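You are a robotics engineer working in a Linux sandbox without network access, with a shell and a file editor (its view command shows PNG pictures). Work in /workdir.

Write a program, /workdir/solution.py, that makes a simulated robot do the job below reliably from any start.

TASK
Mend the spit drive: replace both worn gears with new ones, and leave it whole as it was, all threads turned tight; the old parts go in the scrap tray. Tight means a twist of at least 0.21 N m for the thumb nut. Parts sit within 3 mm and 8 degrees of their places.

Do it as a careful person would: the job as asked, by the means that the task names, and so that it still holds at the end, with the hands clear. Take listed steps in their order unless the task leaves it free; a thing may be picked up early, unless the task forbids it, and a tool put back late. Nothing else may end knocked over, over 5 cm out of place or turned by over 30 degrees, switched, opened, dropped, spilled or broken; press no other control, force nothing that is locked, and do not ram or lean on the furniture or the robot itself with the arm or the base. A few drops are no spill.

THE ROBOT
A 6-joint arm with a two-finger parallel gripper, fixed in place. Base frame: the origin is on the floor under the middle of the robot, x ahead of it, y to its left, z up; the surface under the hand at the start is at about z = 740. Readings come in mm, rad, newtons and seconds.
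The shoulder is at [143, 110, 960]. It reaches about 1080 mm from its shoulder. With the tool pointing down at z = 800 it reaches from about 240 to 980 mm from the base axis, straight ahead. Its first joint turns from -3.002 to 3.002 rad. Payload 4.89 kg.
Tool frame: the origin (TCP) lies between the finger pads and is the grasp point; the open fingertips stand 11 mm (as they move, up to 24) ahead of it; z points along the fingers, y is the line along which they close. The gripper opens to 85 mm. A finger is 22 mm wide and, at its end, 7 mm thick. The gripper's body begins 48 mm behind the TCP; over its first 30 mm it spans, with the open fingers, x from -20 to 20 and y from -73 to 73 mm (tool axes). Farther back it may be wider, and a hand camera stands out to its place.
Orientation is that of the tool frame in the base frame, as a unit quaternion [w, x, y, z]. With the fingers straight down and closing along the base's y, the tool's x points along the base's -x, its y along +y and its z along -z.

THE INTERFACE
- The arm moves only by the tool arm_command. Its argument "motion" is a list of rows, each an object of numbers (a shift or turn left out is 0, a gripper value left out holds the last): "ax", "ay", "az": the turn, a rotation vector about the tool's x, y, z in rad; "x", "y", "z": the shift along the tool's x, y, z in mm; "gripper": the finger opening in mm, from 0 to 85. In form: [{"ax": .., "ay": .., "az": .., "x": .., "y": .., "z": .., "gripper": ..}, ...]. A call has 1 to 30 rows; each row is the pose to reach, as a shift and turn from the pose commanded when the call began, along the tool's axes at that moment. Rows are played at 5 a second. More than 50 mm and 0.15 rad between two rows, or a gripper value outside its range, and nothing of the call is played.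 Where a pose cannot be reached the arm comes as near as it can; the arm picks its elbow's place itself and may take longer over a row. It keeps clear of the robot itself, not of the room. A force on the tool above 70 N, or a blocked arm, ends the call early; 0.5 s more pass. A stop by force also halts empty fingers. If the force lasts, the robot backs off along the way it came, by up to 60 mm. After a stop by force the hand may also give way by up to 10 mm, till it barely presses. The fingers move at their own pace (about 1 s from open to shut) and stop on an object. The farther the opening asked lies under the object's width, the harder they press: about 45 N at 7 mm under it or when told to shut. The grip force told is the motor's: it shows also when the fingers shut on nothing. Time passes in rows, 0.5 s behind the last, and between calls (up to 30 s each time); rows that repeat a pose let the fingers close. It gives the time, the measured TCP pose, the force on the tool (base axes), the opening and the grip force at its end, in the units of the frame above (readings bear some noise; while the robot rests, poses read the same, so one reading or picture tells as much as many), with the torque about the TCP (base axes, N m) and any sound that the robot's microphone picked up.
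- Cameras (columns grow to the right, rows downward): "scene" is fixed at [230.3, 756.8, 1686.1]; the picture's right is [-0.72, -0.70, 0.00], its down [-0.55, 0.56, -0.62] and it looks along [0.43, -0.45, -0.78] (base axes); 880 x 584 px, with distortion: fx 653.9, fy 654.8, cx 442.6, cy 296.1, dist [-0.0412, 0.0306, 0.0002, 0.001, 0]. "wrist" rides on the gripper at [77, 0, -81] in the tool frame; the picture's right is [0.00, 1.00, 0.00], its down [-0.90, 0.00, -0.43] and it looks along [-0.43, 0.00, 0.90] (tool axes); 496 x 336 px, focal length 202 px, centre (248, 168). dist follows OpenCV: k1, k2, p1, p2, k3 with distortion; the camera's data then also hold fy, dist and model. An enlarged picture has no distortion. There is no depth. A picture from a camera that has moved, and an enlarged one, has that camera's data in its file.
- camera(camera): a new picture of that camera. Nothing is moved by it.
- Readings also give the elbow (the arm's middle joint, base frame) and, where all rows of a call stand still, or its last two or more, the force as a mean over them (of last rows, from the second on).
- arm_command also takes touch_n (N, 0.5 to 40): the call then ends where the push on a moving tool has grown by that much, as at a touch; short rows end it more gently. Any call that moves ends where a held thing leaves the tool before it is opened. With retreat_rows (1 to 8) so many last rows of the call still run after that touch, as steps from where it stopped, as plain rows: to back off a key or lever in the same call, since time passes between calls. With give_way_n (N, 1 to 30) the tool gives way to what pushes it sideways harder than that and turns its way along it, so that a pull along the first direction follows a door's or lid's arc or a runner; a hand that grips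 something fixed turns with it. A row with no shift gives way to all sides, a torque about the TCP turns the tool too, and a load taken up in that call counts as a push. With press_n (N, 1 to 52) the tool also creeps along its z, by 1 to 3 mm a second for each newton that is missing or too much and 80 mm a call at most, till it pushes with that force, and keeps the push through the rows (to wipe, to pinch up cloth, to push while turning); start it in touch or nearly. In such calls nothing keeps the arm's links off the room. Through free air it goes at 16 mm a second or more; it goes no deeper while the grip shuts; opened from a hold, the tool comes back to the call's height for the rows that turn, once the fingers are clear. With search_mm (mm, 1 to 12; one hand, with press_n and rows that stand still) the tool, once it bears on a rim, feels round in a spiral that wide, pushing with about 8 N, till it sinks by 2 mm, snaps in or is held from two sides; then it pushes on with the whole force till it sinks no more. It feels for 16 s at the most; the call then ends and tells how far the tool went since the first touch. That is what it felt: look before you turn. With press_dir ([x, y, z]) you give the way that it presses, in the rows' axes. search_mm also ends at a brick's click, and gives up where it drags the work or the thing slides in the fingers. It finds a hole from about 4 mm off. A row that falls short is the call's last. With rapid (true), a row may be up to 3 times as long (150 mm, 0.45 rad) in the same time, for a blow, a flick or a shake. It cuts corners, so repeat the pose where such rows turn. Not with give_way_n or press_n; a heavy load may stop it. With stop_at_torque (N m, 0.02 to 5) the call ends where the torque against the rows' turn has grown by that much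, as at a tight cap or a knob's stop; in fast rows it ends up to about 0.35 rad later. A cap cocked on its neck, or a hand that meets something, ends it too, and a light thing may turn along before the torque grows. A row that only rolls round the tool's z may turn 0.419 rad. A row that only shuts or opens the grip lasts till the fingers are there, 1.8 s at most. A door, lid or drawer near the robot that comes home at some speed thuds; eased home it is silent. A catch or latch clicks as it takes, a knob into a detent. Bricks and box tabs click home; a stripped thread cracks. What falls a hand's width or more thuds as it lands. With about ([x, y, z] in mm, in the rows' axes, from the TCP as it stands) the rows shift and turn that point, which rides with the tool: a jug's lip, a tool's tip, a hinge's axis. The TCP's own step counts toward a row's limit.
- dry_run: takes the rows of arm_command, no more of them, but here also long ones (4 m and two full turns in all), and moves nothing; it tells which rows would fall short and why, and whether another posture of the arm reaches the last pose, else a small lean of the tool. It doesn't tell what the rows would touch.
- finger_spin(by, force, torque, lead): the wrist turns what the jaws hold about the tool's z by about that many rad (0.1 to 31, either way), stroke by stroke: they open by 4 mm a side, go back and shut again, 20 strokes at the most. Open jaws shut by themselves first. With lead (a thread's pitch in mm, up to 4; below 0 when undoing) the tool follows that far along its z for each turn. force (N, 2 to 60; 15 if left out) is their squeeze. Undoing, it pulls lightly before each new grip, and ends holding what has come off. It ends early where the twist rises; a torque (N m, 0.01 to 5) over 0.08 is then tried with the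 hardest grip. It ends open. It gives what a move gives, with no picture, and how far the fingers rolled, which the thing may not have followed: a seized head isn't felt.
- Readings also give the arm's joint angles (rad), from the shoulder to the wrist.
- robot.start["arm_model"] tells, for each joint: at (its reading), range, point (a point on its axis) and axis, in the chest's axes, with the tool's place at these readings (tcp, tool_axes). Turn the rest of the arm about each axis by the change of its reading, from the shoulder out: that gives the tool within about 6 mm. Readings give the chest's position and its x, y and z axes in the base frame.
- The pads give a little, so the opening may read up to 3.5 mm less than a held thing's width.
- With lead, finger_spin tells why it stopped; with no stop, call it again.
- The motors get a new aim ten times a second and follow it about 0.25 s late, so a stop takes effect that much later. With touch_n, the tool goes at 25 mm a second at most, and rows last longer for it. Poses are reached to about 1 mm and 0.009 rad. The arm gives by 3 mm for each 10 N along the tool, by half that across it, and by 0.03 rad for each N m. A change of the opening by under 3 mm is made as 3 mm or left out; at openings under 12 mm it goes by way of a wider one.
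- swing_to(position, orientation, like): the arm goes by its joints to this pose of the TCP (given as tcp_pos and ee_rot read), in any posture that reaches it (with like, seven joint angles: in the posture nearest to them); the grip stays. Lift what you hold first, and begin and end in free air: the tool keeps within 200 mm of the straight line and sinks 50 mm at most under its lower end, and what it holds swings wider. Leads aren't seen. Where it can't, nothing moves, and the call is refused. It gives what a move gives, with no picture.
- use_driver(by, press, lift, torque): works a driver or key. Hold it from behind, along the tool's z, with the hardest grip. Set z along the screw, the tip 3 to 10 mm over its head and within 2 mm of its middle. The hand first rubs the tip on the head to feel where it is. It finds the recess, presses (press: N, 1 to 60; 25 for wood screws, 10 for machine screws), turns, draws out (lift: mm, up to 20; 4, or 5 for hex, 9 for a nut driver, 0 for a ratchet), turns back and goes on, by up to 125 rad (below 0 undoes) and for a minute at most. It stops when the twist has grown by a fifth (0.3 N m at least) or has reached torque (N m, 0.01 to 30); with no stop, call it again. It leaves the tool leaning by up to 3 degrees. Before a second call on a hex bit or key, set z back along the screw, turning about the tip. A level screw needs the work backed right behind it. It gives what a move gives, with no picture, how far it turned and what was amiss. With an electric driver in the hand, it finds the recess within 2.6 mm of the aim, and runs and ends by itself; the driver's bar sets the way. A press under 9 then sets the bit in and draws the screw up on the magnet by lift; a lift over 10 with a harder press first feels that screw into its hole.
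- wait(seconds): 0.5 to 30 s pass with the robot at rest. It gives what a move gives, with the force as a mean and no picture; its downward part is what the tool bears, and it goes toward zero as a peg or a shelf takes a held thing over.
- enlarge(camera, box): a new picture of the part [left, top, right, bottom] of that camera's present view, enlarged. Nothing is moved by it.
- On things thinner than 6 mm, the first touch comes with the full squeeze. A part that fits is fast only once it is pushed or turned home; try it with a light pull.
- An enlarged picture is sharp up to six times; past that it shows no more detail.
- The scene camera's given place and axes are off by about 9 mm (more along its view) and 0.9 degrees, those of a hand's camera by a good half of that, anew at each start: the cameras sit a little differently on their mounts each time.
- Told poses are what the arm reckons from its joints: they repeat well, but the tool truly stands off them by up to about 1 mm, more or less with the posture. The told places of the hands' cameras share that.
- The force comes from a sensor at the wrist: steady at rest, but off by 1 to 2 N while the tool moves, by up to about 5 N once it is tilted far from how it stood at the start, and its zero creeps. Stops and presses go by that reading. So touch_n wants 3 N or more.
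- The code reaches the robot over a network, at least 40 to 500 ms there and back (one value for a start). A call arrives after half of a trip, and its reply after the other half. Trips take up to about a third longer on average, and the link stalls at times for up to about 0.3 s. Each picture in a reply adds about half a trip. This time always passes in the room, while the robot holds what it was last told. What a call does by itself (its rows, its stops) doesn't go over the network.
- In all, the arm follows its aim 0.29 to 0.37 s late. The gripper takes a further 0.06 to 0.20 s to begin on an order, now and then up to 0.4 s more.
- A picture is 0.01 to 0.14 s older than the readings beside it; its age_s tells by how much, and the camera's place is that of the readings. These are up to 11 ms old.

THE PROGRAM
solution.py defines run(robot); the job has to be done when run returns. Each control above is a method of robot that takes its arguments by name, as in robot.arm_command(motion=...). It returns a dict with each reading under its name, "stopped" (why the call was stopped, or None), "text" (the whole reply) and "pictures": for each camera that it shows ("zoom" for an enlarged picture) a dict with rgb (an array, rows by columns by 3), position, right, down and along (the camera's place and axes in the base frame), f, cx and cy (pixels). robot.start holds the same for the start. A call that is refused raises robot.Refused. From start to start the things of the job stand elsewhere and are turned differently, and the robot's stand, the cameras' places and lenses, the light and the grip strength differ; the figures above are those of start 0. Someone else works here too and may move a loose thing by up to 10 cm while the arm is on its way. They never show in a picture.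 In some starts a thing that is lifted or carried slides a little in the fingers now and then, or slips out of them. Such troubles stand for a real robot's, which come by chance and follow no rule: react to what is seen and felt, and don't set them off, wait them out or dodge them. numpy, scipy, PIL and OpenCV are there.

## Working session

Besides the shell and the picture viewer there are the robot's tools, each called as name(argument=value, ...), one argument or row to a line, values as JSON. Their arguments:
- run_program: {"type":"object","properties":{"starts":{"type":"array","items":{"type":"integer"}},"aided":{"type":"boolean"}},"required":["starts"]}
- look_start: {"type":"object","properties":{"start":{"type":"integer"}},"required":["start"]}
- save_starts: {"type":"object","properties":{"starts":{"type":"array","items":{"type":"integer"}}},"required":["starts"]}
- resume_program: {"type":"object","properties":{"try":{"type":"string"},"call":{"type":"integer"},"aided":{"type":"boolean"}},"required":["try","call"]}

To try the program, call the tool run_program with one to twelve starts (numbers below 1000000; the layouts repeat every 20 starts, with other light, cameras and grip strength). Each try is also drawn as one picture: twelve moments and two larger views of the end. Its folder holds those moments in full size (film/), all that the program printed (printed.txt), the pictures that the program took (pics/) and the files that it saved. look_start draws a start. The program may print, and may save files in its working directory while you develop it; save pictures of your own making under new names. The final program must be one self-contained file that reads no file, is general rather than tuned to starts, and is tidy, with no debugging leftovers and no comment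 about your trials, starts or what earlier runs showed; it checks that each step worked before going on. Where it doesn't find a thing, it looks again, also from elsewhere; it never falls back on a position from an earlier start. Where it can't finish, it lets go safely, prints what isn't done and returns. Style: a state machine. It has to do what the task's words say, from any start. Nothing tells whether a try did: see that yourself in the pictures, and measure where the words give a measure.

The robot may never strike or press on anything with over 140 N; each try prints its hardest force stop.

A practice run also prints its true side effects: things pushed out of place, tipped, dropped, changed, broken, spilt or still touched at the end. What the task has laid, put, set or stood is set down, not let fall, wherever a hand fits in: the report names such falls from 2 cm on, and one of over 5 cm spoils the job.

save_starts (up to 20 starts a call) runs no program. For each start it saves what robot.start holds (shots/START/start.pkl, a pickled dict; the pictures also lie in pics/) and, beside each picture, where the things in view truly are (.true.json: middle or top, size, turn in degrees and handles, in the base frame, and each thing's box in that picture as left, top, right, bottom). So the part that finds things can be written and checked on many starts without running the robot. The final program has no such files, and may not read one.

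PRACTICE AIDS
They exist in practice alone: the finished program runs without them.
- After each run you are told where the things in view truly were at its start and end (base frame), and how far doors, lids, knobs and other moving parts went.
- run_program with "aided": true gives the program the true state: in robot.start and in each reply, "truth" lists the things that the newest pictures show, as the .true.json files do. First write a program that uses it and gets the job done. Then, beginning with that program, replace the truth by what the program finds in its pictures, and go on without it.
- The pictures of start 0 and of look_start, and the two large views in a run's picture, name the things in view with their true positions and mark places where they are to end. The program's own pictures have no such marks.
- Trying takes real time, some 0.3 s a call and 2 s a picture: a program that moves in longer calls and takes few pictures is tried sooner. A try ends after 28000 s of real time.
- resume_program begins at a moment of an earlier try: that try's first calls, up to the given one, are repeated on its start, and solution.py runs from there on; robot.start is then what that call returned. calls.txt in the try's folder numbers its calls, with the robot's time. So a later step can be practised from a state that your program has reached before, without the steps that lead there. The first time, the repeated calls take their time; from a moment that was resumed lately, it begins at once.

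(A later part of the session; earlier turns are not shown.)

```bash
cd /workdir; cut -c1-230 runs/015_start4/log.txt | sed -n 1,140p
```

```text
   0.0 #0 FIND_DRIVE
   0.0 #1 MEASURE_DRIVE
   5.9 #2    . arm_co 13  [-230.7 -150.8  284.6] y90.2 t0.2 F [0.0, -0.1, -0.1] Mz 0.0 w 85.2 
   9.6 #4    . arm_co 14  [ 170.1 -150.2  285. ] y90.2 t0.2 F [0.4, 0.2, 0.0] Mz 0.01 w 85.2 
  13.6 #7    . arm_co 12  [-21.1   0.5 140.5] y170.0 t0.2 F [0.0, -1.0, 0.3] Mz 0.01 w 85.2 
  16.9 #9    . arm_co 12  [-21.1   0.2 140.6] y90.1 t0.3 F [-0.1, -0.2, 0.3] Mz 0.0 w 85.2 
  20.1 #11    . arm_co 12  [-21.    0.3 140.4] y9.9 t0.2 F [0.1, -0.3, 0.4] Mz 0.01 w 85.2 
  25.4 #13    . arm_co 15  [-57.3   3.8  73.8] y89.9 t0.2 F [0.2, -0.1, 0.6] Mz 0.01 w 0.0 
  28.6 #14    . arm_co 17 {'touch_n': 4} [-57.5   3.5  61.3] y89.9 t0.1 F [0.3, -0.2, 1.1] Mz 0.01 w 0.0 ['stopped in row 13: the force on the tool changed by as much as was asked; the commanded pose now lies on the r']
  30.1 #15    . arm_co 4  [-57.4   3.7 151.7] y89.9 t0.1 F [0.1, -0.5, -0.3] Mz 0.0 w 0.0 
  30.1 #15 ALIGN_SCENE -> drive [635.  501.2 739.7] -89.89 table 739.70 mount [-3.7 -0.7  3.6] slack [0.5 0.6 0.3] cpu 1.0
  30.1 #15 TAKE_STOCK
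  30.1 #15 SIGHT_LEAFLET -> [ 92.9 232.2   0. ] y9.0 t0.0 cpu 1.4
  30.1 #15 ON_TABLE 3 0.5 -> ['[-102.5 -168.     0. ] y8.8 t0.0', '[-147.5   80.1    0. ] y-6.3 t0.0'] cpu 3.4
  30.1 #15 ON_TABLE 5 0.55 -> ['[305.9 -35.1   0. ] y-0.1 t0.0'] cpu 8.4
  30.1 #15       fits [(0.61, 1.0)]
  30.1 #15       fits [(0.6, 0.9)]
  30.1 #15       fits [(0.66, 0.99)]
  30.1 #15 PULL_CRANK
  48.0 #16    . arm_co 6  [105.   -0.  119.1] y108.8 t0.5 F [0.4, -0.1, 0.2] Mz 0.01 w 38.0 
  48.0 #17       fits [(0.89, 0.97), (0.37, 0.95)]
  48.0 #17 INSPECT crank -> True [105.1  -0.9  48.1] y14.4 t2.6 | true [112.1 -24.3  47.3] y14.9 t0.0 tilt 2 cpu 0.2
  48.0 #17 GRASP crank
  50.0 #18    . arm_co 5  [106.3  -3.   98. ] y104.7 t2.6 F [-0.2, -0.3, 0.4] Mz 0.01 w 38.0 
  51.8 #19    . arm_co 5 {'touch_n': 6} [105.8  -1.5  74.7] y104.7 t2.7 F [0.2, -0.2, 0.5] Mz 0.02 w 38.0 
  53.4 #20    . arm_co 1  [105.8  -1.5  74.8] y104.1 t2.7 F [0.3, -0.5, 0.5] Mz 0.02 w 24.1 
  55.7 #21    . arm_co 8  [105.5  -1.7 119.4] y104.2 t2.7 F [0.2, -0.3, -1.0] Mz -0.02 w 24.1 ['heard: pop']
  55.7 #21 PARK crank
  55.7 #21 FREE_SPOT cover [ 479.  -636.  -710.1] y-0.1 t180.0 -> [ 160. -170.    0.] y0.0 t0.0 cpu 0.1
  55.7 #21 FREE_SPOT crank [ 500. -636. -713.] y-0.1 t180.0 -> [ 100.  -270.     3.3] y14.4 t16.0 cpu 0.2
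  58.4 #22    . arm_co 8  [ 101.7 -277.2   68.8] y104.4 t16.0 F [0.5, -0.8, -1.1] Mz 0.04 w 24.1 
  61.6 #23    . arm_co 16 {'touch_n': 4} [ 101.4 -276.9   28.9] y104.4 t16.0 F [0.3, -0.4, 0.3] Mz 0.03 w 24.1 ['stopped in row 13: the force on the tool changed by as much as was asked; the commanded pose now lies on the r']
  63.0 #24    . arm_co 1  [ 101.4 -276.9   28.9] y104.4 t16.0 F [0.0, -0.4, 0.2] Mz 0.02 w 38.0 
  64.7 #25    . arm_co 5  [ 105.3 -289.3   71.7] y104.4 t16.0 F [-0.1, -0.2, -1.2] Mz -0.01 w 38.0 
  64.7 #25 UNDO_NUT
  67.2 #26    . arm_co 9  [154.1   0.5 108.8] y90.1 t0.2 F [-0.3, 0.0, -0.1] Mz -0.01 w 43.2 
  67.2 #27       fits [(0.97, 0.84), (0.13, 0.83)]
  67.2 #27 INSPECT thumb nut -> True [154.2   0.1  37. ] y0.0 t0.0 | true [155.2  -0.3  37.3] y-0.1 t0.0 tilt 0 cpu 0.1
  67.2 #27 UNSCREW thumb nut
  68.4 #28    . arm_co 1  [154.1   0.4 108.8] y90.1 t0.1 F [-0.5, 0.0, 0.1] Mz -0.01 w 43.2 
  69.5 #29    . arm_co 2  [154.1   0.4 108.8] y90.1 t0.1 F [-0.7, 0.0, 0.3] Mz -0.01 w 43.2 
  72.0 #30    . arm_co 9 {'touch_n': 6} [153.7   0.6  66.6] y90.1 t0.1 F [0.1, 0.3, 0.8] Mz 0.01 w 43.2 
  75.6 #31    . arm_co 8  [153.6   0.3  64.1] y-22.5 t0.3 F [-1.9, 0.7, 2.0] Mz 0.04 w 27.6 
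  78.3 #32    . arm_co 10  [154.6   0.2  64.7] y-157.4 t0.3 F [-1.4, -3.7, 0.2] Mz -0.02 w 27.6 
  82.7 #33    . arm_co 13  [153.6   0.1  64.7] y-22.5 t0.0 F [-0.1, -0.2, 0.4] Mz 0.0 w 27.6 
  85.4 #34    . arm_co 10  [154.9   0.1  65.5] y-157.4 t0.5 F [-1.3, -2.9, 0.1] Mz -0.03 w 27.6 
  90.1 #35    . arm_co 13  [153.2   0.4  65.1] y-22.5 t0.3 F [0.2, -0.3, 0.1] Mz -0.02 w 27.6 
  93.0 #36    . arm_co 10  [155.1   0.4  65.7] y-157.4 t0.4 F [-1.7, -3.8, 1.1] Mz -0.04 w 27.6 
  98.1 #37    . arm_co 13  [153.5   0.2  65.9] y-22.5 t0.2 F [0.1, -0.2, 0.4] Mz -0.02 w 27.6 
 100.8 #38    . arm_co 10  [154.8   0.3  66.6] y-157.4 t0.4 F [0.0, -3.5, 0.2] Mz -0.03 w 27.6 
 105.8 #39    . arm_co 13  [153.9  -0.   66.9] y-22.5 t0.1 F [-1.5, 0.9, 0.3] Mz 0.0 w 27.6 
 108.5 #40    . arm_co 10  [154.4  -0.   67.8] y-157.4 t0.4 F [-3.0, -2.5, 0.0] Mz -0.03 w 27.6 
 113.7 #41    . arm_co 13  [153.8   0.2  67.6] y-22.5 t0.3 F [0.1, 0.3, -0.5] Mz -0.01 w 27.6 
 116.5 #42    . arm_co 10  [154.4   0.2  68.4] y-157.4 t0.5 F [-3.2, -2.5, 1.0] Mz -0.03 w 27.6 
 121.1 #43    . arm_co 13  [153.9   0.2  67.9] y-22.6 t0.1 F [-0.7, 0.4, 0.1] Mz -0.01 w 27.6 
 123.8 #44    . arm_co 10  [154.3   0.2  68.7] y-157.4 t0.4 F [-4.1, -2.6, 1.0] Mz -0.04 w 27.6 
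 128.5 #45    . arm_co 13  [153.6   0.4  68.5] y-22.7 t0.2 F [-1.2, 0.6, 0.7] Mz -0.01 w 27.6 
 131.3 #46    . arm_co 10  [154.8   0.2  69.4] y-157.4 t0.4 F [-0.7, -4.2, -0.2] Mz -0.04 w 27.6 
 135.8 #47    . arm_co 13  [153.8   0.3  69.6] y-22.5 t0.2 F [-0.6, 0.2, 0.2] Mz -0.02 w 27.6 
 138.5 #48    . arm_co 10  [154.6   0.2  70.6] y-157.4 t0.3 F [-2.7, -2.4, 0.7] Mz -0.03 w 27.6 
 140.1 #49    . arm_co 6 {'touch_n': 5} [154.6   0.2  70.6] y-157.3 t0.3 F [-0.7, -0.9, -0.4] Mz -0.01 w 27.6 ['stopped in row 5: the force on the tool changed by as much as was asked; the commanded pose now lies on the ro']
 144.8 #50    . arm_co 13  [153.9   0.3  70.1] y-22.7 t0.1 F [0.0, 0.1, 0.2] Mz -0.01 w 27.6 
 147.5 #51    . arm_co 10  [154.3   0.2  71.1] y-157.5 t0.1 F [-0.1, -0.5, 0.3] Mz 0.0 w 27.6 
 149.5 #52    . arm_co 6 {'touch_n': 5} [154.1   0.4  76. ] y-157.5 t0.3 F [0.0, -0.5, -0.7] Mz -0.01 w 27.6 
 151.4 #53    . arm_co 6 {'touch_n': 20} [154.2   0.2 103.8] y-157.5 t0.2 F [-0.2, -0.3, -0.5] Mz -0.01 w 27.6 
 151.4 #53 PARK thumb nut
 151.4 #53 FREE_SPOT cover [ 479.  -636.  -710.1] y-0.1 t180.0 -> [ 160. -170.    0.] y0.0 t0.0 cpu 0.1
 151.4 #53 FREE_SPOT thumb nut [ 500.  -636.  -712.3] y112.4 t180.0 -> [-60. -90.   0.] y-112.5 t0.0 cpu 0.1
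 156.4 #54    . arm_co 20  [-60.4 -89.9  67. ] y90.2 t0.1 F [-0.1, 0.0, 0.5] Mz 0.02 w 27.6 
 159.9 #55    . arm_co 16 {'touch_n': 4} [-60.6 -89.6  26. ] y89.7 t0.1 F [0.0, -0.2, 1.0] Mz 0.01 w 27.6 ['stopped in row 15: the force on the tool changed by as much as was asked; the commanded pose now lies on the r']
 161.3 #56    . arm_co 1  [-60.6 -89.6  26. ] y89.7 t0.1 F [-0.3, -0.3, 0.5] Mz 0.01 w 42.4 
 162.8 #57    . arm_co 4  [-60.4 -89.8  70.8] y89.7 t0.1 F [-0.4, -0.5, -0.5] Mz 0.0 w 42.4 
 162.8 #57 UNDO_NUT
 164.6 #58    . arm_co 5  [-154.7    0.2  109. ] y89.7 t0.1 F [-0.4, -0.2, 0.1] Mz 0.01 w 42.4 
 164.6 #59       fits [(0.98, 0.84), (0.14, 0.84)]
 164.6 #59 INSPECT thumb nut -> True [-153.7   -0.1   37. ] y-0.1 t0.0 | true [-152.8    0.2   37.3] y-0.1 t0.0 tilt 0 cpu 0.1
 164.6 #59 UNSCREW thumb nut
 165.7 #60    . arm_co 1  [-154.6    0.2  109.1] y89.7 t0.1 F [-0.4, -0.3, 0.3] Mz 0.0 w 42.4 
 166.8 #61    . arm_co 2  [-153.7   -0.5  108.9] y89.7 t0.1 F [-0.3, -0.1, 0.2] Mz 0.01 w 42.4 
 169.3 #62    . arm_co 9 {'touch_n': 6} [-153.2    0.3   67.2] y89.7 t0.1 F [-0.2, 0.0, 0.5] Mz 0.01 w 42.4 
 172.9 #63    . arm_co 8  [-153.6   -0.4   64. ] y-22.3 t0.2 F [-2.0, 1.1, 0.0] Mz 0.0 w 27.6 
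 175.7 #64    . arm_co 10  [-154.7   -0.6   64.9] y-157.3 t0.3 F [-3.6, -0.1, -0.1] Mz -0.02 w 27.6 
 180.0 #65    . arm_co 13  [-154.3   -0.2   65.2] y-22.3 t0.2 F [-2.3, 1.0, 0.4] Mz -0.01 w 27.6 
 182.8 #66    . arm_co 10  [-154.    -0.4   66. ] y-157.4 t0.3 F [-3.3, 1.1, 0.1] Mz -0.04 w 27.6 
 187.3 #67    . arm_co 13  [-154.    -0.4   65.5] y-22.5 t0.2 F [-2.2, 0.2, 0.9] Mz -0.02 w 27.6 
 190.0 #68    . arm_co 10  [-154.1   -0.4   66.3] y-157.4 t0.4 F [-2.2, 1.8, 0.3] Mz -0.02 w 27.6 
 195.2 #69    . arm_co 13  [-153.7   -0.5   66.5] y-22.4 t0.2 F [-2.3, 1.0, 0.4] Mz -0.01 w 27.6 
 197.9 #70    . arm_co 10  [-154.3   -0.4   67.2] y-157.3 t0.4 F [-3.3, 1.8, -0.1] Mz -0.03 w 27.6 
 202.3 #71    . arm_co 13  [-153.9   -0.3   67.4] y-22.4 t0.2 F [-2.0, 0.4, 0.2] Mz -0.01 w 27.6 
 205.0 #72    . arm_co 10  [-154.3   -0.4   68. ] y-157.7 t0.1 F [-3.2, 1.8, 0.0] Mz -0.03 w 27.6 
 209.3 #73    . arm_co 13  [-154.1   -0.4   67.6] y-22.5 t0.1 F [-2.2, 0.8, 0.4] Mz -0.02 w 27.6 
 212.2 #74    . arm_co 10  [-154.3   -0.5   68.4] y-157.7 t0.3 F [-2.4, 1.6, 0.7] Mz -0.03 w 27.6 
 216.9 #75    . arm_co 13  [-153.9   -0.5   68.8] y-22.4 t0.0 F [-1.9, 0.4, 0.4] Mz -0.02 w 27.6 
 219.7 #76    . arm_co 10  [-154.1   -0.3   69.6] y-157.3 t0.3 F [-2.9, 1.7, 0.6] Mz -0.03 w 27.6 
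 224.1 #77    . arm_co 13  [-153.6   -0.2   69.1] y-22.3 t0.1 F [-2.8, 0.8, 0.4] Mz -0.02 w 27.6 
 227.0 #78    . arm_co 10  [-154.1   -0.4   69.9] y-157.1 t0.3 F [-2.1, 1.7, 0.5] Mz -0.03 w 27.6 
 231.7 #79    . arm_co 13  [-153.6   -0.3   70.1] y-22.3 t0.2 F [-2.5, 0.9, 0.1] Mz -0.01 w 27.6 
 234.5 #80    . arm_co 10  [-154.1   -0.4   70.8] y-157.3 t0.3 F [-2.7, 1.5, 0.8] Mz -0.02 w 27.6 
 236.3 #81    . arm_co 6 {'touch_n': 5} [-154.1   -0.5   70.8] y-157.0 t0.3 F [-0.5, 0.2, -0.2] Mz 0.0 w 27.6 ['stopped in row 6: the force on the tool changed by as much as was asked; the commanded pose now lies on the ro']
 240.8 #82    . arm_co 13  [-154.1   -0.1   70.6] y-22.5 t0.1 F [-2.8, 0.7, 0.4] Mz -0.03 w 27.6 
 243.6 #83    . arm_co 10  [-153.7    0.2   71.2] y-157.3 t0.1 F [-0.2, -0.2, -0.5] Mz 0.02 w 27.6 
 245.5 #84    . arm_co 6 {'touch_n': 5} [-153.9    0.1   76.5] y-157.3 t0.1 F [-0.1, -0.6, -0.4] Mz 0.0 w 27.6 
 247.4 #85    . arm_co 6 {'touch_n': 20} [-153.7   -0.1  104.6] y-157.3 t0.1 F [-0.3, -0.4, -0.4] Mz -0.01 w 27.6 
 247.4 #85 PARK thumb nut
 247.4 #85 FREE_SPOT cover [ 479.  -636.  -710.1] y-0.1 t180.0 -> [ 160. -170.    0.] y0.0 t0.0 cpu 0.1
 247.4 #85 FREE_SPOT thumb nut [ 500.  -636.  -712.3] y112.5 t180.0 -> [-160.  -90.    0.] y-112.6 t0.0 cpu 0.0
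 252.7 #86    . arm_co 21  [-159.6  -89.7   67.4] y90.1 t0.2 F [-0.3, -0.3, 0.6] Mz 0.02 w 27.6 
 256.3 #87    . arm_co 17 {'touch_n': 4} [-159.6  -89.6   26.7] y90.1 t0.2 F [-0.3, -0.2, 0.7] Mz 0.01 w 27.6 ['stopped in row 16: the force on the tool changed by as much as was asked; the commanded pose now lies on the r']
 257.7 #88    . arm_co 1  [-159.6  -89.6   26.7] y90.1 t0.2 F [-0.3, -0.3, 0.4] Mz 0.02 w 42.4 
 259.4 #89    . arm_co 5  [-159.7  -89.7   72.3] y90.1 t0.2 F [-0.4, -0.5, -0.1] Mz 0.01 w 42.4 
 259.4 #89 LIFT_COVER
 261.5 #90    . arm_co 7  [ 21.3   0.1 108. ] y90.1 t0.2 F [-0.2, 0.0, 0.2] Mz 0.0 w 23.7 
 261.5 #91       fits [(0.76, 0.93), (0.37, 0.86)]
 261.5 #91 INSPECT cover -> True [ 0.2 -0.  34. ] y0.0 t0.0 | true [ 1.2 -0.  34.3] y-0.1 t0.0 tilt 0 cpu 0.1
 261.5 #91 GRASP cover
 263.4 #92    . arm_co 5  [20.9 -0.1 87.5] y90.1 t0.2 F [-0.5, -0.3, 0.4] Mz 0.02 w 23.7 
 265.2 #93    . arm_co 5 {'touch_n': 6} [21.  -0.2 63. ] y90.1 t0.1 F [-0.2, -0.2, 0.5] Mz 0.01 w 23.7 
 266.7 #94    . arm_co 1  [21.  -0.2 63. ] y90.1 t0.2 F [0.0, -0.5, 0.7] Mz -0.03 w 10.0 
 269.0 #95    . arm_co 8 {'touch_n': 20} [ 21.2  -0.3 103.6] y90.1 t0.2 F [0.0, -0.3, -2.8] Mz 0.0 w 10.0 
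 269.0 #95 PARK cover
 269.0 #95 FREE_SPOT cover [ 479.  -636.  -710.1] y-0.1 t180.0 -> [ 160. -170.    0.] y0.0 t0.0 cpu 0.1
 272.1 #96    . arm_co 11  [ 181.4 -170.1   69.6] y90.1 t0.2 F [-0.5, -0.5, -1.8] Mz 0.02 w 10.0 
 275.6 #97    . arm_co 17 {'touch_n': 4} [ 181.  -170.2   29.4] y90.2 t0.2 F [-0.5, -0.2, -0.8] Mz 0.0 w 10.0 ['stopped in row 14: the force on the tool changed by as much as was asked; the commanded pose now lies on the r']
 276.9 #98    . arm_co 1  [ 181.  -170.2   29.1] y90.1 t0.2 F [-0.3, -0.3, 0.6] Mz 0.02 w 24.4 
 278.5 #99    . arm_co 4  [ 181.  -170.2   73.7] y90.1 t0.2 F [-0.4, -0.4, 0.1] Mz 0.01 w 24.4 
 278.5 #99 SCRAP_GEAR
 281.4 #100    . arm_co 11  [21.4  0.2 90.4] y90.1 t0.2 F [-0.7, -0.6, 0.2] Mz 0.02 w 29.2 
 281.4 #101       fits [(0.74, 0.74), (0.12, 0.76)]
 281.4 #101 INSPECT worn gear -> True [21.2  0.2  8. ] y15.0 t0.0 | true [22.2 -0.1  8.3] y14.9 t0.0 tilt 0 cpu 0.1
 281.4 #101 GRASP worn gear -7.353654407126982
 283.6 #102    . arm_co 6  [21.3  0.  69. ] y82.4 t0.3 F [0.0, -0.3, 0.6] Mz 0.02 w 29.2 
 285.3 #103    . arm_co 5 {'touch_n': 6} [21.3  0.2 45.4] y82.4 t0.3 F [-0.1, -0.3, 0.7] Mz 0.01 w 29.2 
 287.1 #104    . arm_co 1  [21.2  0.2 45.5] y82.4 t0.4 F [-0.2, -0.2, 0.5] Mz 0.03 w 14.8 
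 290.6 #105    . arm_co 14 {'touch_n': 20} [ 21.6   0.7 111. ] y82.4 t0.4 F [0.0, -0.2, -0.5] Mz 0.0 w 14.8 
 293.1 #106    . arm_co 9  [306.  -35.5 150. ] y89.7 t0.4 F [-0.2, 0.3, -0.3] Mz 0.01 w 14.8 
 293.1 #107 ON_TABLE 4 0.5 [305.9 -35.1   0. ] y-0.1 t0.0 170 -> ['[305.7 -34.3   0. ] y-0.0 t0.0'] cpu 1.0
 293.1 #107 SIGHT_TRAY -> [305.7 -34.3   0. ] y-0.0 t0.0 cpu 1.0
 295.6 #108    . arm_co 3  [278.3 -34.8  81.3] y89.7 t0.3 F [-0.6, -0.7, 0.3] Mz 0.02 w 14.8 
 299.0 #109    . arm_co 17 {'touch_n': 4} [278.8 -34.5  41.7] y89.7 t0.3 F [0.0, -0.6, 0.7] Mz 0.02 w 14.8 ['stopped in row 14: the force on the tool changed by as much as was asked; the commanded pose now lies on the r']
 300.3 #110    . arm_co 1  [278.8 -34.5  41.7] y89.7 t0.2 F [-0.2, -0.7, 0.6] Mz 0.01 w 30.0 
```

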